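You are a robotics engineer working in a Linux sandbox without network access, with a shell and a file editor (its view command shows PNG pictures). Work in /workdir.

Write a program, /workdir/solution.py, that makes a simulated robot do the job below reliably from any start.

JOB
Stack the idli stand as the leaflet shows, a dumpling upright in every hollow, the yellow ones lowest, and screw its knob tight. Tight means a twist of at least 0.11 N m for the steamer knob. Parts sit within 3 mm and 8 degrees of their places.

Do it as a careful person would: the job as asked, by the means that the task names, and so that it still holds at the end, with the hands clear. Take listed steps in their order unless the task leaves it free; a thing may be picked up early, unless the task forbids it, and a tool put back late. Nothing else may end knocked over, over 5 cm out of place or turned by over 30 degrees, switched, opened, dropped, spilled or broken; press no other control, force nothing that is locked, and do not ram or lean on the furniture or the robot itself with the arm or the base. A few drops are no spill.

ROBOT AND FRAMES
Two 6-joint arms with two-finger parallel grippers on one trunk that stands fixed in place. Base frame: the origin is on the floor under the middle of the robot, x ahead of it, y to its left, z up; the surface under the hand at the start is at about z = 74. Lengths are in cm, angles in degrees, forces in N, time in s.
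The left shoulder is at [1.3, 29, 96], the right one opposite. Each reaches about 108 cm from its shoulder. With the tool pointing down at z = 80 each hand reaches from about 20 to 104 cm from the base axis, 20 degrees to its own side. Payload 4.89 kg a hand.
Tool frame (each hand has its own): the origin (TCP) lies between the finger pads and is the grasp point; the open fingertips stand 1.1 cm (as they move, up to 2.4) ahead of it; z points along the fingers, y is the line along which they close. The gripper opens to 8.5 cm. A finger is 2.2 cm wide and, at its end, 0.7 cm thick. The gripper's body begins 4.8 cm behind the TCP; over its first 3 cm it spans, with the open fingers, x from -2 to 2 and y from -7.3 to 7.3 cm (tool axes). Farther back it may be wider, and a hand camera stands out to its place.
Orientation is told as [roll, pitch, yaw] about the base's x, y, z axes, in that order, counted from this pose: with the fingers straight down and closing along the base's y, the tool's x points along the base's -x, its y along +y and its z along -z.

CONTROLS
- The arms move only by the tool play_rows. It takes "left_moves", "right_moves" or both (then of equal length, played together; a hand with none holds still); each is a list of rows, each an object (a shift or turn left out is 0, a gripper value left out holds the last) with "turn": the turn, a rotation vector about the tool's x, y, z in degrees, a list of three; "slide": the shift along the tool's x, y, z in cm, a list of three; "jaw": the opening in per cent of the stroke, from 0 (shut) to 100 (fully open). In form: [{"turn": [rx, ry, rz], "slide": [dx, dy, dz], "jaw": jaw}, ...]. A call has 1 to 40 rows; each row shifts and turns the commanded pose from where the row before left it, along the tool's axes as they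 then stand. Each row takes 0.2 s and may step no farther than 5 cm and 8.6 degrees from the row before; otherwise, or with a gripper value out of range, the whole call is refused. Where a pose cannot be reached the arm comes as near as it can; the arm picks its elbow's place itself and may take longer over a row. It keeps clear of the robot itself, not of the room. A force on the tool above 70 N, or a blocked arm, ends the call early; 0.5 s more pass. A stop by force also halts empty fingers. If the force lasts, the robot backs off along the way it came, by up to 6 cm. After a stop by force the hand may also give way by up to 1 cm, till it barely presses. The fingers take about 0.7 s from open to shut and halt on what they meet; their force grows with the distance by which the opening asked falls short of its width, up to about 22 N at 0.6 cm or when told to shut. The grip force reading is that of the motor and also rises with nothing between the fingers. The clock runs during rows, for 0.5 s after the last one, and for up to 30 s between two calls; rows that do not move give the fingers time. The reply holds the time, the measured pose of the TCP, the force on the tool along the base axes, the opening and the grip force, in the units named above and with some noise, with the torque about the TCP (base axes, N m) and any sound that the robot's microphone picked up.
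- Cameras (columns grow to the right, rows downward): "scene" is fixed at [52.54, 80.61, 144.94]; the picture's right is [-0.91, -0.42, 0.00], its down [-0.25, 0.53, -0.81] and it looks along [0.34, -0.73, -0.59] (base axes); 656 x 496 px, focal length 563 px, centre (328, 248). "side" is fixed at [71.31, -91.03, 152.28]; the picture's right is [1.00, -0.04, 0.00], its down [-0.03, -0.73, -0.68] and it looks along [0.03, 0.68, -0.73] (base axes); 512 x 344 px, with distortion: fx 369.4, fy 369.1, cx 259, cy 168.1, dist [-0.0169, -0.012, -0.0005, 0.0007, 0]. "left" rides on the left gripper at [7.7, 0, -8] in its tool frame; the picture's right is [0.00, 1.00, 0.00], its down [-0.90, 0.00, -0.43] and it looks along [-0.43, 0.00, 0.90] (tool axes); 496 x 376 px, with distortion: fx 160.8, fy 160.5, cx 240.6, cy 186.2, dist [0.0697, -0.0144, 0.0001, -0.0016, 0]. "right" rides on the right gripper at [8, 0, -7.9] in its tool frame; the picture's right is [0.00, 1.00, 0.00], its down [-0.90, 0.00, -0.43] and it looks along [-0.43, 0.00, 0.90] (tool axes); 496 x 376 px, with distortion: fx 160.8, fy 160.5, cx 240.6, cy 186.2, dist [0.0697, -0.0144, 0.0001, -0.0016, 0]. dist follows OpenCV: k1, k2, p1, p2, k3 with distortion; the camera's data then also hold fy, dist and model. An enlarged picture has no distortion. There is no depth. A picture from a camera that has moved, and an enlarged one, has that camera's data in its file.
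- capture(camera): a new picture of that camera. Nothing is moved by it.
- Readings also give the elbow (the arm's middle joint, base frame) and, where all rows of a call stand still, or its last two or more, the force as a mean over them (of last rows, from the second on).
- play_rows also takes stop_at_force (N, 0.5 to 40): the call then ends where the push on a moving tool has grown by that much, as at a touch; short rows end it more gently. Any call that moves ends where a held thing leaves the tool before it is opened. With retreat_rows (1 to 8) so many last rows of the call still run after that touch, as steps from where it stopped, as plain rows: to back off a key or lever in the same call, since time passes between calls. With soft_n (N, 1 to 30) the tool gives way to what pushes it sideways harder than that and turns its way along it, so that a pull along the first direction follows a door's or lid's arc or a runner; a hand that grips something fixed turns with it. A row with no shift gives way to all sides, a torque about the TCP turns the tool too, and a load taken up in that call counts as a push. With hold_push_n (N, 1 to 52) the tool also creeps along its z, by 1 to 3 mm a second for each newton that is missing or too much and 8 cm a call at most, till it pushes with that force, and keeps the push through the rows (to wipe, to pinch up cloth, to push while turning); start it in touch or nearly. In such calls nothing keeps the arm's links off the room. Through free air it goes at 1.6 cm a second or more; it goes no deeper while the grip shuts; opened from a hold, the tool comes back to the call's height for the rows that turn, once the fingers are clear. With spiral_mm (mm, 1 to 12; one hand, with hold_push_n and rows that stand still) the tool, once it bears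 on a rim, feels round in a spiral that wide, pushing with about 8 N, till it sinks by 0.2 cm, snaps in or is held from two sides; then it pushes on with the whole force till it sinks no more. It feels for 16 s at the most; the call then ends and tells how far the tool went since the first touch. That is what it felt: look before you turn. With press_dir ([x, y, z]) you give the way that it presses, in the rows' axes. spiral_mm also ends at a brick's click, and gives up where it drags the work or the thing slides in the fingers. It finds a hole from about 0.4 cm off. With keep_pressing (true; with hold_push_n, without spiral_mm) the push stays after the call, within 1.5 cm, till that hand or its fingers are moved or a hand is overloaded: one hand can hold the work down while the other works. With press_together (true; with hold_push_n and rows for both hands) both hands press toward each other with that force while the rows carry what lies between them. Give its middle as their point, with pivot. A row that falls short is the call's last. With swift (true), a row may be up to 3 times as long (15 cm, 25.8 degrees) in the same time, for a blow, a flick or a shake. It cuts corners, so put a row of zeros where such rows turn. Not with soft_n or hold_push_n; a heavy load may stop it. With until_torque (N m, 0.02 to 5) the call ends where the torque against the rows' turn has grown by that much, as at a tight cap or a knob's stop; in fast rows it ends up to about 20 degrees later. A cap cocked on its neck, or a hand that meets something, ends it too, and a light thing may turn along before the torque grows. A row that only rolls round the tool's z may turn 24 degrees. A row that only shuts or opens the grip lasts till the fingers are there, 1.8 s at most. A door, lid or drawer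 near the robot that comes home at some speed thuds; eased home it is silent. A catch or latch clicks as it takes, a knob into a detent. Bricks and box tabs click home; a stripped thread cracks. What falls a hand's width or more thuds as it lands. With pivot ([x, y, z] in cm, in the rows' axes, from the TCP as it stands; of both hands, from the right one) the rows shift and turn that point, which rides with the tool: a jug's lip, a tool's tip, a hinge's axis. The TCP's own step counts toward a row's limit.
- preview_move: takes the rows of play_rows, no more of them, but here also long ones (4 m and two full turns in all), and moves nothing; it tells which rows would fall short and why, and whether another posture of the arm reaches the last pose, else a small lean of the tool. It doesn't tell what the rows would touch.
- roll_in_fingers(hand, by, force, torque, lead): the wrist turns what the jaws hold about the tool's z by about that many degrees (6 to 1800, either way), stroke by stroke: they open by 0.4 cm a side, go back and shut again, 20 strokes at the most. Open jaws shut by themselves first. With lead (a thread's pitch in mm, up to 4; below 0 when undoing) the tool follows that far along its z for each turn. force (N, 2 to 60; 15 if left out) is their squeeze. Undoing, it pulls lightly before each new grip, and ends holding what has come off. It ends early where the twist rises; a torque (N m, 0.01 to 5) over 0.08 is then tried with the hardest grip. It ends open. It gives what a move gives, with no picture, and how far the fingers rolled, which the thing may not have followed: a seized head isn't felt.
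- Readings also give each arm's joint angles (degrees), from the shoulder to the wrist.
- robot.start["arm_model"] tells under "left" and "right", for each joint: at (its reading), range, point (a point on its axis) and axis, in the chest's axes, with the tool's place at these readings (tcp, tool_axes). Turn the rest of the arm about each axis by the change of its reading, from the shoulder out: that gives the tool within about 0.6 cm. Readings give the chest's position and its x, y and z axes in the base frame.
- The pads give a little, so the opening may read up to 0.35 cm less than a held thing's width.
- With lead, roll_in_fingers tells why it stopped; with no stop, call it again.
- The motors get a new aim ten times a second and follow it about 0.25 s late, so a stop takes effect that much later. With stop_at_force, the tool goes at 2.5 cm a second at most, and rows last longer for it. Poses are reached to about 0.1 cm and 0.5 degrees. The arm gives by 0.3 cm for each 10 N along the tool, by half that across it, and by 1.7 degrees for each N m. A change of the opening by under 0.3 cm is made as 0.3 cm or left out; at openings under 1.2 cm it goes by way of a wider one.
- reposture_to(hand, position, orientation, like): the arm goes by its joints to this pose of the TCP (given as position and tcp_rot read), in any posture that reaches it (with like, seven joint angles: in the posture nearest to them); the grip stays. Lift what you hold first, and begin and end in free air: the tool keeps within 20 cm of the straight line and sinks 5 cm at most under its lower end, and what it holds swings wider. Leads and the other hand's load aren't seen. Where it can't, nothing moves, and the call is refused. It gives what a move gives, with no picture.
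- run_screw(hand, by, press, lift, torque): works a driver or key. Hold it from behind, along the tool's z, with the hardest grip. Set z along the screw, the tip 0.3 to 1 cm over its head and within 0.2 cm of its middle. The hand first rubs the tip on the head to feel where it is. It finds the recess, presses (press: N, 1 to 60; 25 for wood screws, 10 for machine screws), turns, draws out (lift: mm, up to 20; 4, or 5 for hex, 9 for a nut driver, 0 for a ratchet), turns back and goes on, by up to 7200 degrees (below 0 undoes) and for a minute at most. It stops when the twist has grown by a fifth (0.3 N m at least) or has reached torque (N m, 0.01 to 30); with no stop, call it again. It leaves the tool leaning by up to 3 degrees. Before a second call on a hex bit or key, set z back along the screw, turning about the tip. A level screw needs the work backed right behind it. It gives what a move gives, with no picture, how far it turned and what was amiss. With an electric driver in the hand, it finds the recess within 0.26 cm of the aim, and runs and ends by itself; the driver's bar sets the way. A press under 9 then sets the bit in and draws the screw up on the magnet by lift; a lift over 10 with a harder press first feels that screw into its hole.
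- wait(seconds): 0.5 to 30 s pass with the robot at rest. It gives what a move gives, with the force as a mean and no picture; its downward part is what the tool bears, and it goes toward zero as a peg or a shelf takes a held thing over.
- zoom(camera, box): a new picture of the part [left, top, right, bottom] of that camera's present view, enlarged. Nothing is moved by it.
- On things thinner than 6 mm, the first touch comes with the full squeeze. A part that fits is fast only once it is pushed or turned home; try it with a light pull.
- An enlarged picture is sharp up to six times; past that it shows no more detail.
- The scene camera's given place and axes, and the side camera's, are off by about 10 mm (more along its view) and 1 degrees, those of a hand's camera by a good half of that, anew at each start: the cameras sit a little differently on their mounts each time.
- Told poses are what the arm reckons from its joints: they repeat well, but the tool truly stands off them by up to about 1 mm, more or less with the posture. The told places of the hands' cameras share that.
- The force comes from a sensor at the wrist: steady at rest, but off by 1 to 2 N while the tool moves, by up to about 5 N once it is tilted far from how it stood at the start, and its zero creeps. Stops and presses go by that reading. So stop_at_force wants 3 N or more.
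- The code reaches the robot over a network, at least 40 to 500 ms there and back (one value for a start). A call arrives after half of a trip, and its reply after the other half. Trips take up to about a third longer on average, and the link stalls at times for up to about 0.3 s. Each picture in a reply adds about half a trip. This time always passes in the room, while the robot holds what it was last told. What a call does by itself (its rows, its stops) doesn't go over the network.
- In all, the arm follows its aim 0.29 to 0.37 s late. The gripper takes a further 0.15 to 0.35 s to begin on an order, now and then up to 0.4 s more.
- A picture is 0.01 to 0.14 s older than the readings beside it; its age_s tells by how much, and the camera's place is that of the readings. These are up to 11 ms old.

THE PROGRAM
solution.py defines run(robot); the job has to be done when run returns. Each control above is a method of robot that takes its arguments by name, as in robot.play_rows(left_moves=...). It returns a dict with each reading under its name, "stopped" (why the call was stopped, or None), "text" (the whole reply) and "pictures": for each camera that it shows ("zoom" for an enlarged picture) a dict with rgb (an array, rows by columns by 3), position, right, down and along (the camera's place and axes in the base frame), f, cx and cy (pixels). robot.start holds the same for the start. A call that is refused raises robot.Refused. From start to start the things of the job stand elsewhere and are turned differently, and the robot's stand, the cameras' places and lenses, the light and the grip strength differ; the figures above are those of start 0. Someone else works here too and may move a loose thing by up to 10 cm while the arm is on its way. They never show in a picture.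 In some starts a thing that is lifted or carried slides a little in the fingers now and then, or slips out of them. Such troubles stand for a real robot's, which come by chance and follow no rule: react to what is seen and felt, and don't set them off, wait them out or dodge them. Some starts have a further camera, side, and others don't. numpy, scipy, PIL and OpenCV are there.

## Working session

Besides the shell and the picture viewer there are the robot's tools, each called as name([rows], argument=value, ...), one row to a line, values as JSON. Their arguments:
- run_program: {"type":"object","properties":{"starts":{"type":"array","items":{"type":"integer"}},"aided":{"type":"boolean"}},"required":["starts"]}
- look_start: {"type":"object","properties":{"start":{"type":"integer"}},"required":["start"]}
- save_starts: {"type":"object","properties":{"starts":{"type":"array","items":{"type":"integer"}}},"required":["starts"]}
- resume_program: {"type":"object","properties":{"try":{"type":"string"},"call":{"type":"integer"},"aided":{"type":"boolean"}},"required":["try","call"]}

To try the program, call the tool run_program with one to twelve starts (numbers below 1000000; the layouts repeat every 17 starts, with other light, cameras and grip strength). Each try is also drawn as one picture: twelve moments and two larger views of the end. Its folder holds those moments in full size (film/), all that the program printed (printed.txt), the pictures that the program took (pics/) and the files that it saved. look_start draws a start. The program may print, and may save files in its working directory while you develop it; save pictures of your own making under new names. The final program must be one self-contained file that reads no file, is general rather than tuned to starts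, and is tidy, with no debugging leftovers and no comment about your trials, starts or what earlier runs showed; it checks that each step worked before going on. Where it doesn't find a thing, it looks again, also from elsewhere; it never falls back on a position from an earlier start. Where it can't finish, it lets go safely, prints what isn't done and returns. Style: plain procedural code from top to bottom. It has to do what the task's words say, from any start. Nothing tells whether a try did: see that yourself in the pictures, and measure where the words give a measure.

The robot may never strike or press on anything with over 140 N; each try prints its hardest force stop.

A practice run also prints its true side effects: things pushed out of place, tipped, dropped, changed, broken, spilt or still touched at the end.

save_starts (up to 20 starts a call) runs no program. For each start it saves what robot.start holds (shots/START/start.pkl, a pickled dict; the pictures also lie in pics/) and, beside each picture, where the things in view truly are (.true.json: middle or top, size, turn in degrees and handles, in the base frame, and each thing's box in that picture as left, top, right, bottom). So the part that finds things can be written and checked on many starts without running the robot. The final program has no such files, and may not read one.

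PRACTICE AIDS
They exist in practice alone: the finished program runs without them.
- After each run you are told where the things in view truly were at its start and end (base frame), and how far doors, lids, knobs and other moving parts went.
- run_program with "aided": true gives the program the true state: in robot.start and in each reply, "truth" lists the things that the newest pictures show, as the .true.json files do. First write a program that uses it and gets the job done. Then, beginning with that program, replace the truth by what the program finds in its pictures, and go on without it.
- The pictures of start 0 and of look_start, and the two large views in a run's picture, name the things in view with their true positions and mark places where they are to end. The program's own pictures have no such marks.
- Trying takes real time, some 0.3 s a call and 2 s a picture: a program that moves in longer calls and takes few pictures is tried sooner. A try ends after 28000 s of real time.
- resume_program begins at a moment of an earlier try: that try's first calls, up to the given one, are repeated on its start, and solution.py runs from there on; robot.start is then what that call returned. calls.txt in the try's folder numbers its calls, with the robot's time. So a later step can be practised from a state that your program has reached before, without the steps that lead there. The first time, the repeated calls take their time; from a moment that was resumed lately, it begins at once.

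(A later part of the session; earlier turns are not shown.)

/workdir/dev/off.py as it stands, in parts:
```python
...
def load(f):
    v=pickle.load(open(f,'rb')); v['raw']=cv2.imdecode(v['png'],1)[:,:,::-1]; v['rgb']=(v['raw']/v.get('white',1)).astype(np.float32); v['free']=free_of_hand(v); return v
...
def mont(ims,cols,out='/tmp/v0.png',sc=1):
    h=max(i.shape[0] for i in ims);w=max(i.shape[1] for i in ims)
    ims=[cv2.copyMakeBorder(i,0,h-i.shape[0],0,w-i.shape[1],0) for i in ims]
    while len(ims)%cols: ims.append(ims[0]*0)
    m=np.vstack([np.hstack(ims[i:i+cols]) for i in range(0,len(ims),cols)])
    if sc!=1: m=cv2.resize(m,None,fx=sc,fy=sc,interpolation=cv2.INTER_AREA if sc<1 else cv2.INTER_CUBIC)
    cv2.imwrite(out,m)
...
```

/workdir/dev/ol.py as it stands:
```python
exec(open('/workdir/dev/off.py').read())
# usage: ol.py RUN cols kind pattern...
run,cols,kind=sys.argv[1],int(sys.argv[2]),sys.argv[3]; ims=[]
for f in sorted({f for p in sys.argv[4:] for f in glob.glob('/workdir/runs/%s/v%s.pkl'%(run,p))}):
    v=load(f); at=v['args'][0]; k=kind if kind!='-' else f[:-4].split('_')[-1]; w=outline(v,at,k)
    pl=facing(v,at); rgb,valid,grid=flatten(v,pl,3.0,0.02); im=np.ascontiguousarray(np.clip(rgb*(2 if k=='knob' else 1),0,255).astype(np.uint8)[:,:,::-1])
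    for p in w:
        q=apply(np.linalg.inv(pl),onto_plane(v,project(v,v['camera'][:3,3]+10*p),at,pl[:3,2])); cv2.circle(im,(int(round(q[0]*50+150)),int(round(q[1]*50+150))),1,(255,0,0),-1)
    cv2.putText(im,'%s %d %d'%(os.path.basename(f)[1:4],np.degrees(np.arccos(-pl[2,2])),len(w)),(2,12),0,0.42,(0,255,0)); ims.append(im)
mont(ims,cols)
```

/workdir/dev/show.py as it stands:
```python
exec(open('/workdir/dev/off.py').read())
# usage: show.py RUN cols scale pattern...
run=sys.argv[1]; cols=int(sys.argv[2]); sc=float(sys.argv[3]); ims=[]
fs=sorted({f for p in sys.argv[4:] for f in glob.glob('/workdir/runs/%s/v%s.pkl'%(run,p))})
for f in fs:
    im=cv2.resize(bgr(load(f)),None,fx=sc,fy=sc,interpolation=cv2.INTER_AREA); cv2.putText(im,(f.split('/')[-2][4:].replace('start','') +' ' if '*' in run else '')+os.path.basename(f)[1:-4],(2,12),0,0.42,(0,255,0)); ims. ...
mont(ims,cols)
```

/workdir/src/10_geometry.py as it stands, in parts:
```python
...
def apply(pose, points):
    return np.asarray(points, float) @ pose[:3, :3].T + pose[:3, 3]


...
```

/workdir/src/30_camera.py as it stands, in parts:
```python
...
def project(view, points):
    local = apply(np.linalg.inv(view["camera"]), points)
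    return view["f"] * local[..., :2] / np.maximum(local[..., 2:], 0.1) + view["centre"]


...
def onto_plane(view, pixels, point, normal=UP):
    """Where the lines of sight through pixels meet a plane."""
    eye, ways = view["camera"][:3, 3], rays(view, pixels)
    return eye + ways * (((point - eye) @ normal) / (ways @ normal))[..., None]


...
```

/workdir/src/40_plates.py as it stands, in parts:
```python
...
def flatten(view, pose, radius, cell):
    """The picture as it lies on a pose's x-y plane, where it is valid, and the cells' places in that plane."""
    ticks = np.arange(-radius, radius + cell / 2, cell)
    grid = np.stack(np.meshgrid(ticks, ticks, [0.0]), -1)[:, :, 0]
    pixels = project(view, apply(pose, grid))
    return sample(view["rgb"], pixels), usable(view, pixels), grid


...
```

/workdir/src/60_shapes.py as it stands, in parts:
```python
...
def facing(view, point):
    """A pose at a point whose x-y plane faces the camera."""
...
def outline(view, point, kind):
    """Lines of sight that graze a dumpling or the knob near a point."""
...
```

run_program(starts=[31,34,53,57])

```text
start 31: the program ran to its end; ended at 1031 s after 502 calls; force stops 0; side effects: none; picture: runs/035_start31/film.png
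truly, at the start (base frame, cm): steamer foot middle [82.0, -3.0, 81.9], turned -90.0 degrees; short spacer middle [77.0, -13.1, 75.0], turned 34.0 degrees; steamer plate middle [70.5, 15.6, 75.2], turned -81.0 degrees; round dumpling middle [73.7, -51.7, 75.5], turned 129.0 degrees; round dumpling middle [67.6, 0.9, 75.5], turned -121.0 degrees; round dumpling middle [97.1, -12.0, 75.5], turned 84.0 degrees; round dumpling middle [65.2, -18.1, 76.5], turned -35.0 degrees; long spacer middle [70.4, -5.9, 76.2], turned 140.0 degrees; steamer plate middle [76.0, 40.4, 75.2], turned -68.0 degrees; pointed dumpling middle [72.8, -32.9, 76.8], turned 5.0 degrees; pointed dumpling middle [96.2, -1.0, 75.8], turned 145.0 degrees; pointed dumpling middle [60.2, -26.9, 75.8], turned 97.0 degrees; pointed dumpling middle [89.7, -26.9, 75.8], turned -47.0 degrees; long spacer middle [84.8, 8.3, 76.2], turned 72.0 degrees; steamer plate middle [92.2, 25.7, 75.2], turned -49.0 degrees; pointed dumpling middle [89.2, -14.0, 75.8], turned 26.0 degrees
truly, at the end (base frame, cm): steamer foot middle [82.0, -3.0, 81.9], turned -90.0 degrees; short spacer middle [82.1, -3.1, 76.2], turned 7.0 degrees; steamer plate middle [82.0, -3.1, 77.2], turned -82.0 degrees; round dumpling middle [73.7, -51.7, 75.5], turned 129.0 degrees; round dumpling middle [85.1, 1.1, 77.8], turned 139.0 degrees; round dumpling middle [78.9, -7.2, 77.8], turned 123.0 degrees; round dumpling middle [70.0, 16.1, 75.5], turned -121.0 degrees; long spacer middle [70.4, -5.9, 76.2], turned 140.0 degrees; steamer plate middle [76.0, 40.4, 75.2], turned -68.0 degrees; pointed dumpling middle [72.8, -32.9, 76.8], turned 5.0 degrees; pointed dumpling middle [96.2, -1.0, 75.8], turned 145.0 degrees; pointed dumpling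 middle [60.2, -26.9, 75.8], turned 97.0 degrees; pointed dumpling middle [89.7, -26.9, 75.8], turned -47.0 degrees; long spacer middle [84.8, 8.3, 76.2], turned 72.0 degrees; steamer plate middle [92.2, 25.7, 75.2], turned -49.0 degrees; pointed dumpling middle [89.2, -14.0, 75.8], turned 26.0 degrees
dumpling 3 of plate 1: the right hand does not hold its part
dumpling 3 of plate 1: the left hand does not hold its part
dumpling 3 of plate 1: the left hand does not hold its part
dumpling 3 of plate 1: the left hand does not hold its part
dumpling 3 of plate 1: the left hand does not hold its part
dumpling 3 of plate 1: the left hand does not hold its part
Not done: dumpling 3 of plate 1, dumpling 4 of plate 1, spacer 2, plate 2, dumpling 1 of plate 2, dumpling 2 of plate 2, dumpling 3 of plate 2, dumpling 4 of plate 2, spacer 3, plate 3, dumpling 1 of plate 3, dumpling 2 of plate 3, dumpling 3 of plate 3, dumpling 4 of plate 3, spacer 4, knob, tightening

start 34: the program ran to its end; ended at 2240 s after 1157 calls; force stops 0; side effects: none; picture: runs/035_start34/film.png
truly, at the start (base frame, cm): steamer foot middle [86.6, -7.2, 81.9], turned 18.0 degrees; short spacer middle [70.5, -18.5, 75.0], turned -94.0 degrees; steamer plate middle [72.0, 12.0, 75.2], turned -90.0 degrees; round dumpling middle [98.2, -28.6, 75.5], turned 39.0 degrees; round dumpling middle [72.6, -57.6, 75.5], turned 130.0 degrees; round dumpling middle [81.9, -19.3, 75.5], turned 109.0 degrees; round dumpling middle [65.6, -43.8, 76.5], turned -2.0 degrees; long spacer middle [68.5, -12.4, 76.2], turned -59.0 degrees; steamer plate middle [83.3, 35.9, 75.2], turned -42.0 degrees; pointed dumpling middle [63.9, -57.3, 75.8], turned -39.0 degrees; pointed dumpling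 middle [74.4, -10.6, 75.8], turned 70.0 degrees; pointed dumpling middle [89.9, -43.9, 75.8], turned 61.0 degrees; pointed dumpling middle [96.1, -21.8, 75.8], turned -81.0 degrees; long spacer middle [74.6, -5.1, 76.2], turned -52.0 degrees; steamer plate middle [92.0, 19.0, 75.2], turned -50.0 degrees; pointed dumpling middle [100.6, -35.7, 75.8], turned 7.0 degrees
truly, at the end (base frame, cm): steamer foot middle [86.7, -7.3, 81.9], turned 18.0 degrees; short spacer middle [86.7, -7.3, 76.2], turned -159.0 degrees; steamer plate middle [86.7, -7.3, 77.2], turned -89.0 degrees; round dumpling middle [90.4, -10.8, 77.8], turned 49.0 degrees; round dumpling middle [90.4, -3.7, 77.8], turned -132.0 degrees; round dumpling middle [82.9, -3.6, 77.8], turned -9.0 degrees; round dumpling middle [83.0, -11.0, 77.8], turned 19.0 degrees; long spacer middle [86.7, -7.3, 84.4], turned -11.0 degrees; steamer plate middle [86.6, -7.3, 86.6], turned -1.0 degrees; pointed dumpling middle [90.3, -10.9, 87.5], turned -71.0 degrees; pointed dumpling middle [90.3, -3.6, 82.8], turned -118.0 degrees; pointed dumpling middle [90.3, -3.7, 87.5], turned 90.0 degrees; pointed dumpling middle [83.0, -11.1, 82.8], turned -63.0 degrees; long spacer middle [86.7, -7.3, 79.7], turned -67.0 degrees; steamer plate middle [86.7, -7.3, 81.9], turned -89.0 degrees; pointed dumpling middle [90.4, -10.9, 82.8], turned 170.0 degrees
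dumpling 2 of plate 1: the right hand does not hold its part
dumpling 3 of plate 1: the right hand does not hold its part
dumpling 3 of plate 1: the right hand does not hold its part
dumpling 4 of plate 1: the right hand does not hold its part
dumpling 4 of plate 1: the right hand does not hold its part
dumpling 4 of plate 1: the right hand does not hold its part
dumpling 4 of plate 2: a thing is no longer where it was seen
plate 3: the left hand was stopped in row 19 (left hand): the held thing left the tool; the commanded pose is now the measured one
dumpling 1 of plate 3: the plate on the stand is not seen

start 53: the program ran to its end; ended at 1004 s after 578 calls; force stops 0; side effects: none; picture: runs/035_start53/film.png
truly, at the start (base frame, cm): steamer foot middle [83.4, 7.8, 81.9], turned -96.0 degrees; short spacer middle [68.1, 6.9, 75.0], turned -33.0 degrees; steamer plate middle [72.0, 27.0, 75.2], turned -90.0 degrees; round dumpling middle [96.3, 4.5, 75.5], turned 10.0 degrees; round dumpling middle [90.2, -4.3, 75.5], turned 136.0 degrees; round dumpling middle [62.5, 5.1, 75.5], turned 94.0 degrees; round dumpling middle [59.4, -11.5, 75.6], turned 123.0 degrees; long spacer middle [63.4, 10.5, 76.2], turned 121.0 degrees; steamer plate middle [75.1, 47.9, 75.2], turned -78.0 degrees; pointed dumpling middle [68.7, -14.2, 76.8], turned 53.0 degrees; pointed dumpling middle [72.5, -25.9, 76.8], turned 76.0 degrees; pointed dumpling middle [91.3, -10.9, 75.8], turned 16.0 degrees; pointed dumpling middle [83.0, -31.0, 76.8], turned 73.0 degrees; long spacer middle [70.1, 2.5, 76.2], turned 93.0 degrees; steamer plate middle [105.8, 35.3, 75.2], turned -168.0 degrees; pointed dumpling middle [81.5, -42.9, 75.8], turned -131.0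 degrees
truly, at the end (base frame, cm): steamer foot middle [83.4, 7.8, 81.9], turned -96.0 degrees; short spacer middle [68.1, 6.9, 75.0], turned -33.0 degrees; steamer plate middle [83.5, 7.8, 77.2], turned -90.0 degrees; round dumpling middle [73.9, 28.0, 75.5], turned 14.0 degrees; round dumpling middle [90.2, -4.3, 75.5], turned 136.0 degrees; round dumpling middle [87.2, 11.4, 77.8], turned -55.0 degrees; round dumpling middle [59.4, -11.5, 75.6], turned 123.0 degrees; long spacer middle [63.4, 10.5, 76.2], turned 121.0 degrees; steamer plate middle [75.1, 47.9, 75.2], turned -78.0 degrees; pointed dumpling middle [68.7, -14.2, 76.8], turned 53.0 degrees; pointed dumpling middle [72.5, -25.9, 76.8], turned 76.0 degrees; pointed dumpling middle [91.3, -10.9, 75.8], turned 16.0 degrees; pointed dumpling middle [83.0, -31.0, 76.8], turned 73.0 degrees; long spacer middle [70.1, 2.5, 76.2], turned 93.0 degrees; steamer plate middle [105.8, 35.3, 75.2], turned -168.0 degrees; pointed dumpling middle [81.5, -42.9, 75.8], turned -131.0 degrees
dumpling 1 of plate 1: the left hand does not hold its part
dumpling 1 of plate 1: a dumpling is not where it was seen
dumpling 1 of plate 1: the right hand does not hold its part
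dumpling 2 of plate 1: the left hand does not hold its part
dumpling 2 of plate 1: the left hand does not hold its part
dumpling 2 of plate 1: the left hand does not hold its part
dumpling 2 of plate 1: the left hand does not hold its part
dumpling 2 of plate 1: the left hand does not hold its part
dumpling 2 of plate 1: the left hand does not hold its part
Not done: dumpling 2 of plate 1, dumpling 3 of plate 1, dumpling 4 of plate 1, spacer 2, plate 2, dumpling 1 of plate 2, dumpling 2 of plate 2, dumpling 3 of plate 2, dumpling 4 of plate 2, spacer 3, plate 3, dumpling 1 of plate 3, dumpling 2 of plate 3, dumpling 3 of plate 3, dumpling 4 of plate 3, spacer 4, knob, tightening

start 57: the program ran to its end; ended at 1338 s after 657 calls; force stops 0; side effects: none; picture: runs/035_start57/film.png
truly, at the start (base frame, cm): steamer foot middle [96.7, -11.8, 81.9], turned 169.0 degrees; short spacer middle [84.4, -3.5, 75.0], turned 81.0 degrees; steamer plate middle [72.0, 7.0, 75.2], turned -90.0 degrees; round dumpling middle [72.7, -22.2, 75.5], turned -135.0 degrees; round dumpling middle [73.3, -67.1, 75.5], turned -49.0 degrees; round dumpling middle [94.9, -33.5, 75.5], turned -180.0 degrees; round dumpling middle [89.6, -25.1, 75.5], turned 123.0 degrees; long spacer middle [63.9, -6.4, 76.2], turned 174.0 degrees; steamer plate middle [76.7, 29.4, 75.2], turned -75.0 degrees; pointed dumpling middle [68.6, -43.7, 76.8], turned 60.0 degrees; pointed dumpling middle [70.2, -15.8, 75.8], turned -77.0 degrees; pointed dumpling middle [96.0, -56.8, 75.8], turned 98.0 degrees; pointed dumpling middle [82.5, -59.8, 75.8], turned -38.0 degrees; long spacer middle [64.5, -22.3, 76.2], turned 97.0 degrees; steamer plate middle [92.0, 14.0,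 75.2], turned -50.0 degrees; pointed dumpling middle [77.4, -16.2, 75.8], turned 82.0 degrees
truly, at the end (base frame, cm): steamer foot middle [86.6, -8.8, 81.9], turned 168.0 degrees; short spacer middle [86.6, -8.7, 76.2], turned 163.0 degrees; steamer plate middle [86.5, -8.7, 77.2], turned -88.0 degrees; round dumpling middle [73.6, -22.0, 75.5], turned -133.0 degrees; round dumpling middle [82.8, -5.1, 77.8], turned 161.0 degrees; round dumpling middle [83.0, -12.5, 77.8], turned -139.0 degrees; round dumpling middle [90.2, -4.9, 77.8], turned 44.0 degrees; long spacer middle [63.9, -6.4, 76.2], turned 174.0 degrees; steamer plate middle [76.7, 29.4, 75.2], turned -75.0 degrees; pointed dumpling middle [68.6, -43.7, 76.8], turned 60.0 degrees; pointed dumpling middle [70.2, -15.8, 75.8], turned -77.0 degrees; pointed dumpling middle [96.0, -56.8, 75.8], turned 98.0 degrees; pointed dumpling middle [82.5, -59.8, 75.8], turned -38.0 degrees; long spacer middle [64.5, -22.3, 76.2], turned 97.0 degrees; steamer plate middle [92.0, 14.0, 75.2], turned -50.0 degrees; pointed dumpling middle [77.4, -16.2, 75.8], turned 82.0 degrees
dumpling 2 of plate 1: the right hand does not hold its part
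dumpling 2 of plate 1: the right hand does not hold its part
dumpling 2 of plate 1: the right hand does not hold its part
dumpling 2 of plate 1: there is no room to grip a round
dumpling 4 of plate 1: there is no room to grip a round
dumpling 4 of plate 1: there is no room to grip a round
dumpling 4 of plate 1: there is no room to grip a round
dumpling 4 of plate 1: there is no room to grip a round
dumpling 4 of plate 1: there is no room to grip a round
dumpling 4 of plate 1: there is no room to grip a round
Not done: dumpling 4 of plate 1, spacer 2, plate 2, dumpling 1 of plate 2, dumpling 2 of plate 2, dumpling 3 of plate 2, dumpling 4 of plate 2, spacer 3, plate 3, dumpling 1 of plate 3, dumpling 2 of plate 3, dumpling 3 of plate 3, dumpling 4 of plate 3, spacer 4, knob, tightening
```

```bash
cd /workdir; for s in 31 34 53 57; do echo == $s; grep -E 'held dumpling' runs/035_start$s/log.txt | awk '{print $1, $(NF-2), $(NF-1)}' | tr '\n' ';'; echo; done; grep -E ' set | star ' runs/035_start34/log.txt | sed 's/\[[^]]*\]//' | cut -c1-70
```

```text
== 31
49 0.62 0.61;52 0.65 0.25;62 0.56 0.42;65 0.64 0.25;75 0.55 0.45;84 0.30 0.61;97 0.57 0.25;106 0.59 0.62;119 0.61 0.67;132 0.60 0.69;145 0.59 0.60;158 0.58 0.61;
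== 34
49 0.59 0.52;52 0.67 0.25;62 0.61 0.64;75 0.59 0.38;78 0.64 0.25;88 0.37 0.76;101 0.61 0.67;114 0.58 0.42;117 0.63 0.25;127 0.61 0.65;140 0.63 0.74;153 0.62 0.71;166 0.62 0.57;169 0.63 0.25;208 0.44 0.39;217 0.54 0.38;220 0.31 0.17;231 0.42 0.40;240 0.50 0.35;243 0.33 0.17;254 0.51 0.29;257 0.32 0.17;278 0.51 0.36;281 0.26 0.17;336 0.49 0.29;357 0.53 0.31;360 0.40 0.17;371 0.52 0.32;374 0.45 0.17;385 0.50 0.42;388 0.33 0.17;399 0.52 0.31;402 0.30 0.17;
== 53
47 0.58 0.52;56 0.59 0.74;76 0.58 0.60;89 0.58 0.45;92 0.62 0.25;102 0.59 0.76;115 0.56 0.77;128 0.58 0.79;141 0.57 0.77;154 0.57 0.76;167 0.56 0.77;
== 57
74 0.55 0.55;77 0.64 0.25;87 0.27 0.90;100 0.27 0.79;113 0.09 0.25;134 0.54 0.29;143 0.54 0.50;146 0.58 0.25;156 0.57 0.34;159 0.62 0.25;
54 c153 t297 set  [0.01 0.07 0.  ] 0.87 True
68 c201 t379 set  [-0.29 -0.36  0.  ] 0.30 False
80 c230 t430 set  [-0.01  0.11  0.  ] 0.80 True
94 c279 t517 set  [-0.07 -0.54  0.  ] 0.28 False
107 c328 t608 set  [-0.06 -0.58  0.  ] 0.26 False
119 c357 t656 set  [-0.03 -0.01  0.  ] 0.85 True
133 c406 t738 set  [-0.41 -0.32  0.  ] 0.26 False
146 c455 t822 set  [-0.43 -0.29  0.  ] 0.25 False
159 c504 t907 set  [-0.42 -0.31  0.  ] 0.26 False
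171 c534 t962 set  [ 0.08 -0.11  0.  ] 0.85 True
222 c647 t1173 star 0.31 
223 c647 t1173 set  [ 0. -0.  0.] 0.56 True
245 c698 t1265 star 0.34 
246 c698 t1265 set  [ 0.04 -0.    0.  ] 0.54 True
259 c728 t1326 star 0.36 
260 c728 t1326 set  [ 0.09 -0.06  0.  ] 0.54 True
270 c764 t1392 star -0.05 
271 c764 t1392 set  [-0.28 -0.31  0.  ] 0.35 False
283 c794 t1452 star 0.32 
284 c794 t1452 set  [0.   0.05 0.  ] 0.55 True
349 c959 t1734 star -0.17 
350 c959 t1734 set  [-0.33 -0.32  0.  ] 0.36 False
362 c988 t1782 star 0.49 
363 c988 t1782 set  [ 0.01 -0.1   0.  ] 0.59 True
376 c1017 t1835 star 0.46 
377 c1017 t1835 set  [0.07 0.04 0.  ] 0.61 True
390 c1046 t1886 star 0.38 
391 c1046 t1886 set  [0.02 0.   0.  ] 0.57 True
404 c1075 t1938 star 0.37 
405 c1075 t1938 set  [0.05 0.04 0.  ] 0.52 True
```

```bash
cd /workdir; python3 dev/show.py '035_start*' 9 0.36 '0[4-9]*held_dumpling' '1[0-3]*held_dumpling'
```

```text
(no output)
```

View /tmp/v0.png

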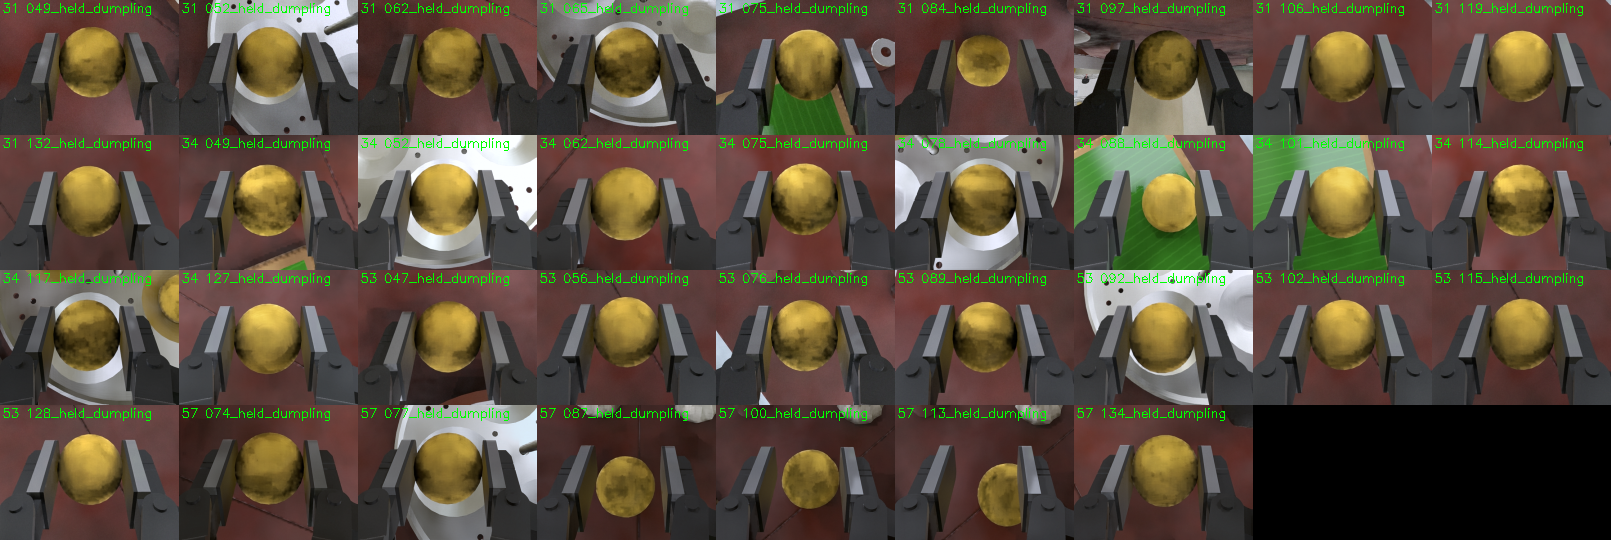

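```bash
cd /workdir; sed -n '/^7[0-9] /,/^86 /p' runs/035_start31/log.txt | cut -c1-170 | head -20; echo; awk '$1>=81 && $1<=103' runs/035_start34/log.txt | cut -c1-170; echo; awk '$1>=80 && $1<=122' runs/035_start57/log.txt | grep -v -E 'stock|top plate| set ' | cut -c1-170
```

```text
72 c190 t404 fit round 0.030 178.94 [ 65.15 -18.12  76.33] 0.67 [(0.031, 39)]
73 c192 t412 sight round [0.08 0.09 0.  ] 0.88
74 c197 t421 squeeze 3.56 0.6
75 c199 t422 held dumpling [ 65.3  -18.09  79.23] [0.05 0.08 0.04] 0.55 0.45 3.56
76 c199 t422 carry [ 6  8  9  9 10 10 10 10 10  9  9  9  6  6  6  6  6  6  6  6  6  6  6  6  5  5  5  5  5]
77 c204 t436 put down -45.00 84.17 [66.   10.   73.98]
81 c216 t468 fit round 0.018 69.34 [66.07  0.84 75.79] 0.02 [(0.028, 120)]
82 c219 t481 sight round [-0.01 -0.15  0.  ] 0.92
83 c224 t489 squeeze 3.56 0.2
84 c226 t491 held dumpling [66.07  0.64 78.87] [0.32 0.21 0.26] 0.30 0.61 3.52
85 c226 t491 FAILED dumpling 3 of plate 1 the right hand does not hold its part
86 c228 t494 carry [6 6 6 6 6 6 6 6 6 6 6 6 6 6 6 6 6 6 6 6 6 6 6 6 6 6 6 6 6 6 7 6 5 5]

81 c230 t430 CHECKPOINT d2p1
85 c238 t446 fit round 0.023 6.70 [ 65.7  -43.85  76.3 ] 0.86 [(0.025, 173)]
86 c240 t453 sight round [-0.06  0.01  0.  ] 0.94
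87 c245 t461 squeeze 3.55 0.0
88 c247 t462 held dumpling [ 65.64 -43.83  79.31] [-0.1   0.74 -0.07] 0.37 0.76 3.52
89 c247 t462 FAILED dumpling 3 of plate 1 the right hand does not hold its part
90 c249 t465 carry [7 5 5 5 5 5 5 5 5 5 5 5 7 7 8 9 9 8 5 5 5]
91 c254 t476 put down 40.10 0.38 [66.   -4.   73.98]
92 c276 t513 stock [('fo', [87, -7]), ('pl', [92, 19]), ('pl', [83, 36]), ('kn', [91, -38]), ('po', [84, -58]), ('po', [90, -44]), ('po', [90, -26]), ('po', [101, -36]), 
93 c278 t517 top plate 0.82 [ 0.03 -0.01 -0.04] 89.86 0.22
94 c279 t517 set [ 83.09 -10.88  77.62] [-0.07 -0.54  0.  ] 0.28 False
98 c287 t537 fit round 0.022 7.61 [ 65.35 -43.65  76.32] 0.87 [(0.025, 173)]
99 c289 t543 sight round [-0.1   0.03  0.  ] 0.94
100 c294 t551 squeeze 3.44 0.5
101 c296 t553 held dumpling [ 65.28 -43.61  79.27] [ 0.01 -0.05  0.  ] 0.61 0.67 3.44
102 c296 t553 FAILED dumpling 3 of plate 1 the right hand does not hold its part
103 c298 t555 carry [7 5 5 5 5 5 5 5 5 5 5 5 7 7 8 9 9 8 5 5 5 5]

80 c213 t464 CHECKPOINT d1p1
84 c221 t482 fit round 0.018 156.59 [ 72.64 -22.18  75.51] -0.16 [(0.028, 7)]
85 c223 t490 sight round [ 0.08 -0.06  0.  ] 0.93
86 c228 t498 squeeze 3.53 0.4
87 c230 t500 held dumpling [ 72.65 -22.26  78.57] [-0.36 -0.2  -0.3 ] 0.27 0.90 3.53
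88 c230 t500 FAILED dumpling 2 of plate 1 the right hand does not hold its part
89 c232 t503 carry [ 6  5  5  9  9 10 10 10 10 10 10  9  8  6  6  6  9  9  9  9  9  8  6  6  6  6  5  5  5  5]
90 c237 t516 put down -45.00 61.80 [66.    4.   73.93]
97 c270 t579 fit round 0.016 156.54 [ 72.29 -22.55  75.45] -0.23 [(0.022, 140)]
98 c272 t587 sight round [ 0.06 -0.01  0.  ] 0.91
99 c277 t594 squeeze 3.53 0.1
100 c279 t596 held dumpling [ 72.32 -22.45  78.58] [-0.04  0.33 -0.01] 0.27 0.79 3.53
101 c279 t596 FAILED dumpling 2 of plate 1 the right hand does not hold its part
102 c281 t599 carry [ 5  5  6  8  9 10 10 10 10 10  9  9  9  9  6  6  6  6  6  6  6  6  6  6  6  6  5  5  5]
103 c286 t612 put down -45.00 63.39 [68.    4.   73.93]
110 c319 t675 fit round 0.019 156.90 [ 72.22 -22.3   75.46] -0.22 [(0.024, 139)]
111 c321 t683 sight round [0.06 0.01 0.  ] 0.93
112 c326 t692 squeeze 3.46 0.0
113 c328 t693 held dumpling [ 72.22 -22.33  78.47] [-0.14  0.88 -0.04] 0.09 0.25 3.38
114 c328 t693 FAILED dumpling 2 of plate 1 the right hand does not hold its part
115 c330 t696 carry [ 5  5  7  8 10 10 10 10 10 10  9  9  9  8  6  6  6  6  6  6  6  6  6  6  6  6  5  5  5]
116 c335 t709 put down -45.00 63.81 [68.    4.   73.93]
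```

```bash
cd /workdir; for s in 31 34 53 57; do grep -E 'squeeze 3' runs/035_start$s/log.txt | awk '{print $5"/"$6}' | tr '\n' ' '; echo; done; python3 dev/show.py '035_start57' 5 0.6 '08[1-7]*' '09[89]*' '100*'; cp /tmp/v0.png /tmp/v1.png; python3 dev/ol.py 035_start31 6 - '069*' '07[01]*' '07[89]*' '080*'; python3 -c "
import cv2,numpy as np
a=cv2.imread('/tmp/v1.png');b=cv2.imread('/tmp/v0.png');b=cv2.resize(b,(a.shape[1],b.shape[0]*a.shape[1]//b.shape[1]));cv2.imwrite('/tmp/v0.png',np.vstack([a,b]))"
```

```text
3.56/0.4 3.52/0.0 3.56/0.6 3.56/0.2 3.47/0.5 3.47/0.6 3.52/0.6 3.45/0.6 3.45/0.7 3.47/1.0 
3.55/0.7 3.55/0.4 3.48/0.6 3.55/0.0 3.44/0.5 3.48/0.7 3.55/0.1 3.44/0.4 3.44/0.3 3.44/0.8 3.52/0.4 3.55/0.6 3.55/0.4 3.55/0.3 3.52/0.5 3.52/0.1 3.52/0.3 3.48/0.8 3.55/0.7 3.52/0.7 3.52/0.5 
3.51/0.1 3.51/0.5 3.44/0.3 3.44/0.9 3.56/0.3 3.44/0.6 3.44/0.7 3.44/0.0 3.44/0.2 3.44/0.4 
3.57/0.0 3.53/0.4 3.53/0.1 3.46/0.0 3.46/0.6 3.46/0.0 3.53/0.3 
```

View /tmp/v0.png

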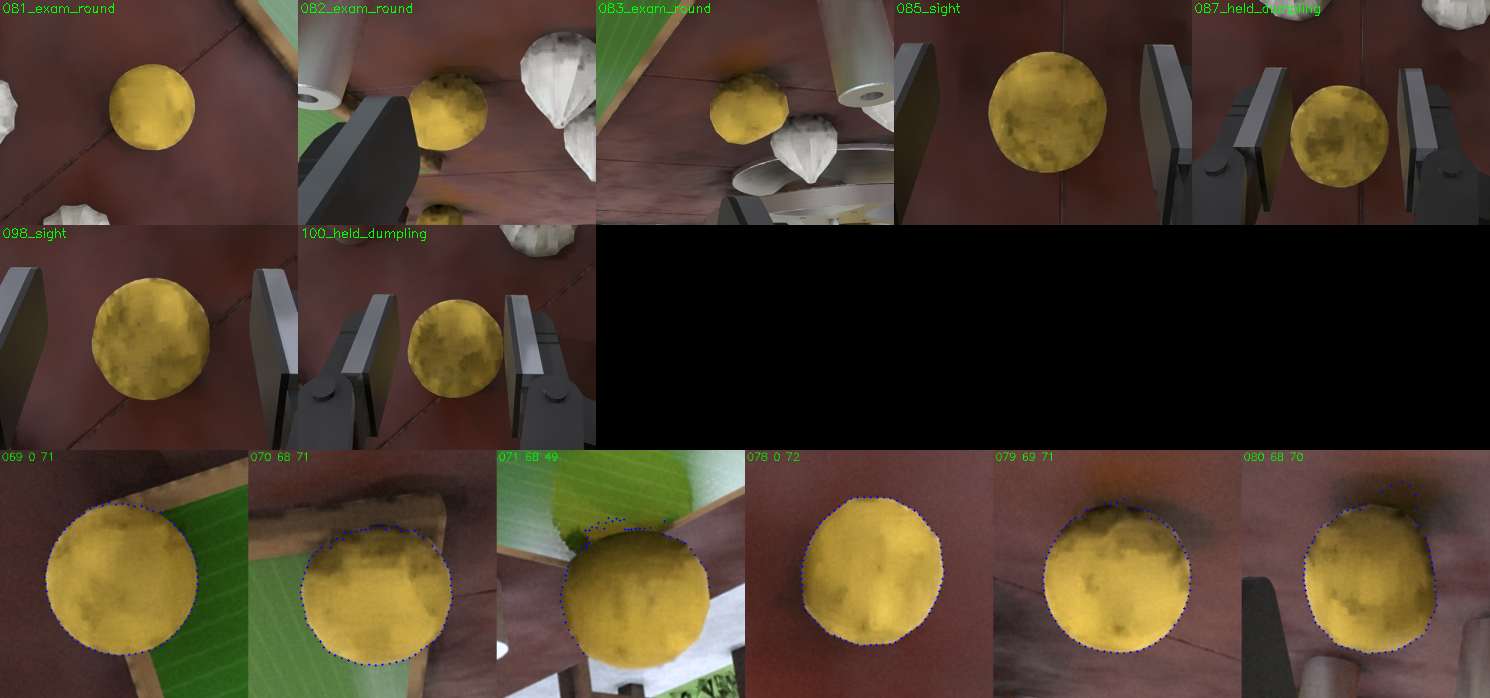

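```bash
cd /workdir; cat > /tmp/b1.py <<'E'
exec(open('/workdir/dev/off.py').read())
import re
out=[]
for d in sorted(glob.glob('runs/0*')):
    if not os.path.exists(d+'/log.txt'): continue
    fs={int(os.path.basename(f)[1:].split('_')[0]):f for f in glob.glob(d+'/v*_exam_*.pkl')}
    for l in open(d+'/log.txt'):
        m=re.match(r'(\d+) c\d+ t\d+ fit (\w+) ([\d.]+) ([\d.]+) \[(.*?)\] (\S+) (.*)',l)
        if not m: continue
        n=int(m[1]); v=[fs[k] for k in (n-3,n-2,n-1) if k in fs]
        if len(v)<2: continue
        out.append(dict(run=d[5:],n=n,kind=m[2],mis=float(m[3]),tilt=float(m[4]),at=np.array(m[5].split(),float),base=float(m[6]),alt=m[7],views=v))
pickle.dump(out,open('/tmp/exams.pkl','wb'))
print(len(out))
for k in ('round','pointed'):
    print(k,' '.join('%s/%d:%.0f,%d,%.1f'%(e['run'][:3]+e['run'][9:],e['n'],e['mis']*1000,e['tilt'],e['base']) for e in out if e['kind']==k))
E
python3 /tmp/b1.py
```

```text
102
round 01531/23:18,0,0.0 01531/34:15,0,0.0 01531/44:25,6,0.9 01634/49:18,0,-0.0 01640/75:23,0,0.0 01640/88:16,156,-0.1 02134/44:18,0,0.0 02134/61:40,10,-0.1 02134/71:39,34,-0.4 02134/82:44,80,-0.8 02134/94:45,92,-0.8 02134/109:46,91,-0.8 02134/119:45,91,-0.6 02134/134:51,88,-0.5 02234/43:14,0,-0.0 02234/57:38,92,-0.5 02234/65:16,0,-0.0 02234/77:33,102,-0.5 02234/87:31,102,-0.4 02234/100:42,99,-0.4 02234/111:40,99,-0.7 02234/119:23,6,0.8 02234/135:17,0,-0.0 02234/154:36,94,-0.3 02234/160:41,100,-0.8 02234/173:41,100,-0.8 02234/181:36,94,-0.3 02234/187:42,99,-0.5 02240/67:21,0,-0.0 02240/81:13,157,-0.1 02240/90:23,59,-0.1 02240/99:16,0,-0.1 02240/116:18,0,0.0 02240/126:21,0,0.0 02240/135:21,0,-0.1 02240/149:15,0,-0.1 03531/46:20,0,-0.0 03531/59:16,0,0.0 03531/72:30,178,0.7 03531/81:18,69,0.0 03531/94:12,107,-0.1 03531/103:13,0,0.0 03531/116:16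,0,0.0 03531/129:14,0,0.0 03531/142:16,0,0.1 03531/155:15,0,0.0 03534/46:17,0,0.0 03534/59:14,0,0.0 03534/72:13,0,0.0 03534/85:23,6,0.9 03534/98:22,7,0.9 03534/111:17,0,0.0 03534/124:17,0,0.0 03534/137:16,0,-0.0 03534/150:16,0,-0.0 03534/163:14,0,0.0 03553/44:15,1,0.1 03553/53:15,0,-0.0 03553/73:13,0,0.1 03553/86:15,0,-0.1 03553/99:14,0,-0.0 03553/112:13,0,-0.0 03553/125:14,0,-0.0 03553/138:14,0,-0.0 03553/151:14,0,-0.0 03553/164:15,0,-0.0 03557/71:22,0,-0.0 03557/84:18,156,-0.2 03557/97:16,156,-0.2 03557/110:19,156,-0.2 03557/123:14,156,-0.2 03557/131:22,0,-0.0 03557/140:22,0,0.1 03557/153:18,0,-0.0 03557/166:15,156,-0.1 03557/174:13,156,-0.2 03557/182:14,156,-0.1 03557/190:13,157,-0.1 03557/198:16,156,-0.1 03557/206:14,157,-0.1
pointed 02240/199:26,1,0.1 02240/208:26,0,-0.1 02240/222:25,0,-0.0 02240/240:31,0,1.0 02240/255:26,0,0.0 02240/268:27,0,0.1 02240/314:32,0,1.0 02240/329:26,0,-0.1 02240/346:25,0,-0.0 02240/360:25,0,-0.0 03534/205:26,0,-0.0 03534/214:25,0,-0.0 03534/228:25,0,0.0 03534/237:25,0,-0.0 03534/251:24,0,-0.0 03534/265:25,0,0.0 03534/275:26,1,0.0 03534/333:27,1,-0.0 03534/354:24,0,-0.0 03534/368:26,0,0.0 03534/382:25,0,-0.0 03534/396:27,0,-0.0
```

```bash
cd /workdir; cat > /tmp/b2.py <<'E'
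exec(open('/workdir/dev/off.py').read())
ex=pickle.load(open('/tmp/exams.pkl','rb')); ims=[]
want=sys.argv[1:]
for e in ex:
    if '%s/%d'%(e['run'][:3]+e['run'][9:],e['n']) not in want: continue
    for f in e['views'][1:]:
        v=load(f); at=v['args'][0]; k=e['kind']; w=outline(v,at,k)
        pl=facing(v,at); rgb,valid,grid=flatten(v,pl,3.0,0.02); im=np.ascontiguousarray(np.clip(rgb*1.3,0,255).astype(np.uint8)[:,:,::-1])
        for p in w:
            q=apply(np.linalg.inv(pl),onto_plane(v,project(v,v['camera'][:3,3]+10*p),at,pl[:3,2])); cv2.circle(im,(int(round(q[0]*50+150)),int(round(q[1]*50+150))),1,(255,0,0),-1)
        cv2.putText(im,'%s/%d %d'%(e['run'][:3]+e['run'][9:],e['n'],len(w)),(2,12),0,0.42,(0,255,0)); ims.append(im)
mont(ims,6,sc=0.85)
E
python3 /tmp/b2.py 01531/44 02234/119 03531/72 03534/85 03534/98 01640/75 03557/71 03557/84 02240/81
```

```text
(no output)
```

View /tmp/v0.png

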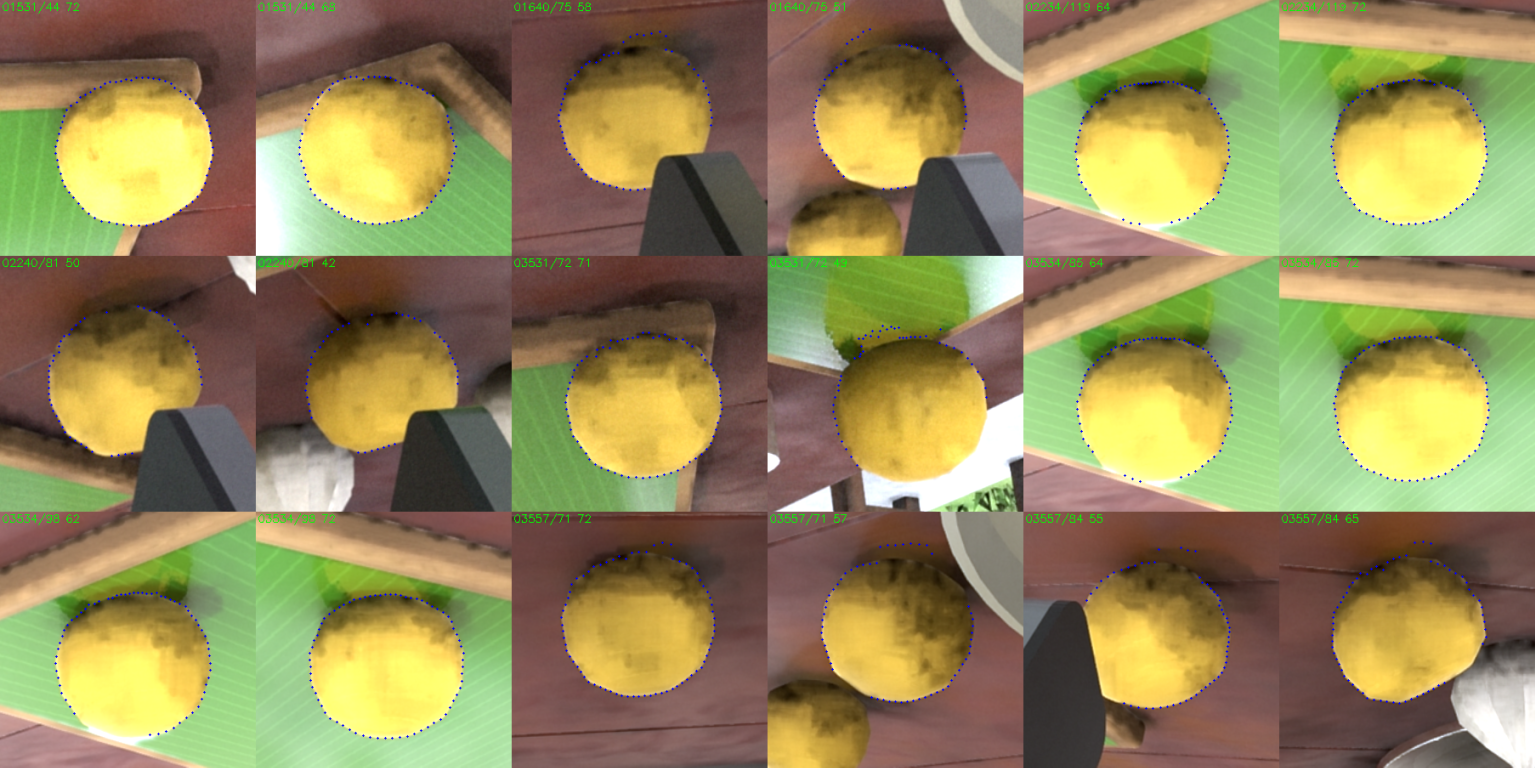

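```bash
cd /workdir; ls shots | tr '\n' ' '; python3 - <<'E'
import json,glob,collections
c=collections.Counter()
for f in glob.glob('shots/*/pics/*.true.json'):
    d=json.load(open(f)); d=d if isinstance(d,list) else d.get('things',d)
    for t in d:
        if 'dumpling' in t.get('name',''): c[t['name'],tuple(t['size'])]+=1
print(c); print(t)
E
cat runs/030*/g.txt runs/029*/g.txt | cut -c1-260 | head -20
```

```text
0 1 10 11 12 13 14 15 16 2 3 4 5 6 7 8 9 Counter({('pointed dumpling', (3.6, 3.6, 3.6)): 340, ('round dumpling', (3.6, 3.6, 3.0)): 272})
{'name': 'pointed dumpling', 'centre': [81.9, -51.6, 75.8], 'size': [3.6, 3.6, 3.6], 'yaw': -156.0, 'tilt': 0, 'foot_top_z': [74.0, 77.6], 'box': [4, 229, 25, 242]}
pointed mv0.03 [3.49] 3.56/0.8 3.56/0.5 x -0.01 -0.15 z 0.02 0.06 d-0.01; mv0.08 [3.46] 3.48/0.9 3.48/0.8 x 0.03 -0.12 z 0.02 0.10 d-0.00; mv0.09 [3.44] 3.51/0.1 3.48/0.6 x -0.02 -0.12 z 0.11 0.07 d-0.00;
round mv0.04 [3.48] 3.51/0.7 3.51/0.5 x -0.04 -0.03 z 0.02 0.00 d0.00; mv0.11 [3.45] 3.51/0.4 3.51/0.4 x 0.02 0.02 z 0.01 0.01 d0.01; mv0.04 [3.42] 3.48/0.6 3.43/0.7 x 0.01 0.05 z 0.03 0.02 d0.00;
pointed mv0.04 [3.49] 3.56/0.1 3.56/0.4 x 0.01 0.01 z -0.01 0.03 d-0.00; mv0.07 [3.46] 3.48/0.7 3.48/0.7 x -0.04 0.00 z 0.03 0.01 d-0.00; mv0.05 [3.44] 3.48/0.5L 3.48/0.0 x 0.01 0.03 z -0.03 -0.04 d-0.00;
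round mv0.02 [3.48] 3.56/0.4 3.56/0.3 x -0.01 0.03 z 0.04 0.05 d0.00; mv0.06 [3.45] 3.48/0.4 3.48/0.5 x 0.00 -0.02 z 0.06 0.08 d0.01; mv0.04 [3.42] 3.48/0.2L 3.48/0.4 x -0.00 0.00 z 0.06 0.04 d-0.00;
pointed mv0.03 [3.49] 3.51/1.1 3.51/0.1 x 0.00 -0.13 z -0.01 0.16 d-0.01; mv0.07 [3.46] 3.51/0.1 3.51/0.0 x -0.31 -0.00 z 6.73 -0.79 d-0.00; mv0.53 [3.44] 3.48/0.6 3.48/0.6 x 0.02 -0.09 z 0.01 0.02 d-0.01;
pointed mv0.03 [3.49] 3.56/0.8 3.56/0.4 x -0.04 -0.01 z -0.05 -0.04 d0.01; mv0.05 [3.46] 3.48/0.2 3.48/0.3 x -0.03 -0.03 z -0.09 -0.15 d-0.01; mv0.08 [3.44] 3.51/0.1L 3.51/0.4 x 0.00 0.03 z -0.01 -0.06 d-0.01;
pointed mv0.07 [3.49] 3.51/0.3 3.51/0.5 x -0.02 -0.04 z -0.04 -0.06 d-0.01; mv0.07 [3.46] 3.48/0.8 3.48/0.8 x -0.03 -0.05 z -0.01 -0.04 d-0.02; mv0.05 [3.44] 3.48/0.2 3.48/0.6 x 0.03 0.02 z -0.01 -0.03 d-0.05;
pointed mv0.03 [3.49] 3.56/0.1 3.56/0.3 x -0.01 -0.01 z -0.03 -0.09 d-0.03; mv0.03 [3.46] 3.48/0.5 3.48/0.1 x -0.03 -0.01 z 0.01 -0.02 d-0.02; mv0.02 [3.44] 3.59/0.0L 3.51/0.2 x 0.01 0.01 z -0.05 -0.03 d-0.04;
pointed a thing is no longer where it was seen
round mv0.02 [3.48] 3.52/0.5 3.52/1.0 x -0.01 0.00 z 0.01 0.01 d0.00; mv0.10 [3.45] 3.48/0.9 3.44/0.6 x -0.01 -0.03 z 0.01 -0.01 d-0.01; mv0.04 [3.42] 3.36/3.0 3.29/0.6 x 0.03 0.00 z -0.02 0.04 d0.00;
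pointed mv0.05 [3.49] 3.55/0.0 3.55/0.2 x -0.03 0.01 z 0.03 0.01 d0.00; mv0.13 [3.46] 3.48/0.4 3.48/0.5 x -0.00 -0.01 z 0.02 0.04 d0.01; mv0.08 [3.44] 3.48/0.6 3.48/0.8 x 0.00 -0.00 z -0.03 -0.02 d-0.01;
round mv0.01 [3.48] 3.55/0.6 3.55/0.7 x -0.01 0.00 z -0.04 -0.05 d-0.00; mv0.02 [3.45] 3.48/0.9 3.48/0.7 x -0.01 -0.01 z -0.05 -0.05 d0.00; mv0.16 [3.42] 3.29/0.1 3.48/0.6 x 0.00 -0.01 z -0.10 -0.11 d0.03;
pointed mv0.01 [3.49] 3.55/0.2 3.55/0.5 x 0.01 0.03 z 0.35 0.36 d0.01; mv0.20 [3.46] 3.48/0.4 3.48/0.8 x -0.00 0.01 z -0.03 0.07 d0.00; mv0.16 [3.44] 3.48/0.3 3.48/0.5 x 0.02 0.04 z 0.01 0.12 d-0.01;
pointed mv0.01 [3.49] 3.55/0.4 3.55/0.3 x -0.02 -0.01 z -0.10 -0.13 d-0.02; mv0.04 [3.46] 3.48/0.7 3.48/0.0 x 0.02 0.01 z 0.03 0.01 d-0.01; mv0.15 [3.44] 3.48/0.4 3.48/0.2 x 0.04 0.03 z 0.01 -0.02 d-0.01;
pointed mv0.03 [3.49] 3.55/0.4 3.55/0.0 x 0.00 0.04 z -0.05 -0.03 d0.00; mv0.24 [3.46] 3.48/0.7 3.48/0.1 x 0.03 0.04 z 0.02 0.16 d-0.02; mv0.20 [3.44] 3.48/0.7 3.48/0.5 x 0.01 0.01 z -0.03 0.06 d0.01;
pointed mv0.06 [3.49] 3.55/0.2 3.55/0.3 x -0.03 -0.00 z -0.08 -0.10 d-0.01; mv0.18 [3.46] 3.48/0.5 3.48/0.5 x -0.03 -0.02 z 0.05 0.02 d-0.03; mv0.12 [3.44] 3.48/0.4 3.48/0.1 x -0.03 -0.03 z 0.11 0.09 d0.02;
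pointed w 3.42| [3.53] 3.56/0.5 3.56/0.3 H d0.01; [3.50] 3.56/0.0 3.56/0.1 H d-0.00; [3.50] 3.56/0.3 3.56/0.3 H d0.01; [3.47] 3.51/0.4 3.48/0.6 H d0.00; [3.47] 3.51/0.9 3.51/0.1 H d0.00; [-3.36] 3.40/0.0>3.35/5.2L fz0.8 dz0.82 3.40/0.8 -- d-0.00; [-3.28] 3.32/
round w 3.65| [3.56] 3.56/0.2 3.56/0.0 H d0.01; [3.53] 3.56/0.5 3.56/0.5 -- d0.01; [3.53] 3.56/0.1 3.56/0.0 -- d0.00; [3.50] 3.56/0.1 3.56/0.2 -- d0.02; [3.50] 3.51/0.3 3.51/0.1 H d0.00; [-3.42] 3.40/0.0>3.40/0.0L fz0.5 dz0.84 3.40/0.1 -- d0.00; [-3.36] 3.32/0
pointed w 3.41| [3.53] 3.51/0.3 3.51/0.3 H d-0.01; [3.50] 3.51/0.2 3.51/0.5 H d-0.00; [3.50] 3.56/0.0 3.51/0.0 -- d-0.01; [3.47] 3.43/0.5 3.43/0.1 -- d-0.01; [3.47] 3.43/0.0 3.43/0.1 H d0.00; [-3.36] 3.32/0.1>3.32/0.2 fz1.2 dz0.03 3.32/0.0 H d-0.19; [-3.28] 3.
round w 3.65| [3.56] 3.56/0.1 3.56/0.2 H d0.00; [3.53] 3.56/0.6 3.56/0.1 H d0.00; [3.53] 3.59/0.3 3.59/0.3 H d-0.00; [3.50] 3.51/0.5 3.51/0.2 H d0.01; [3.50] 3.51/0.0 3.51/0.3 H d0.01; [-3.42] 3.40/0.0>3.43/0.1L fz1.0 dz0.93 3.40/0.0 -- d-0.02; [-3.36] 3.32/0.
```

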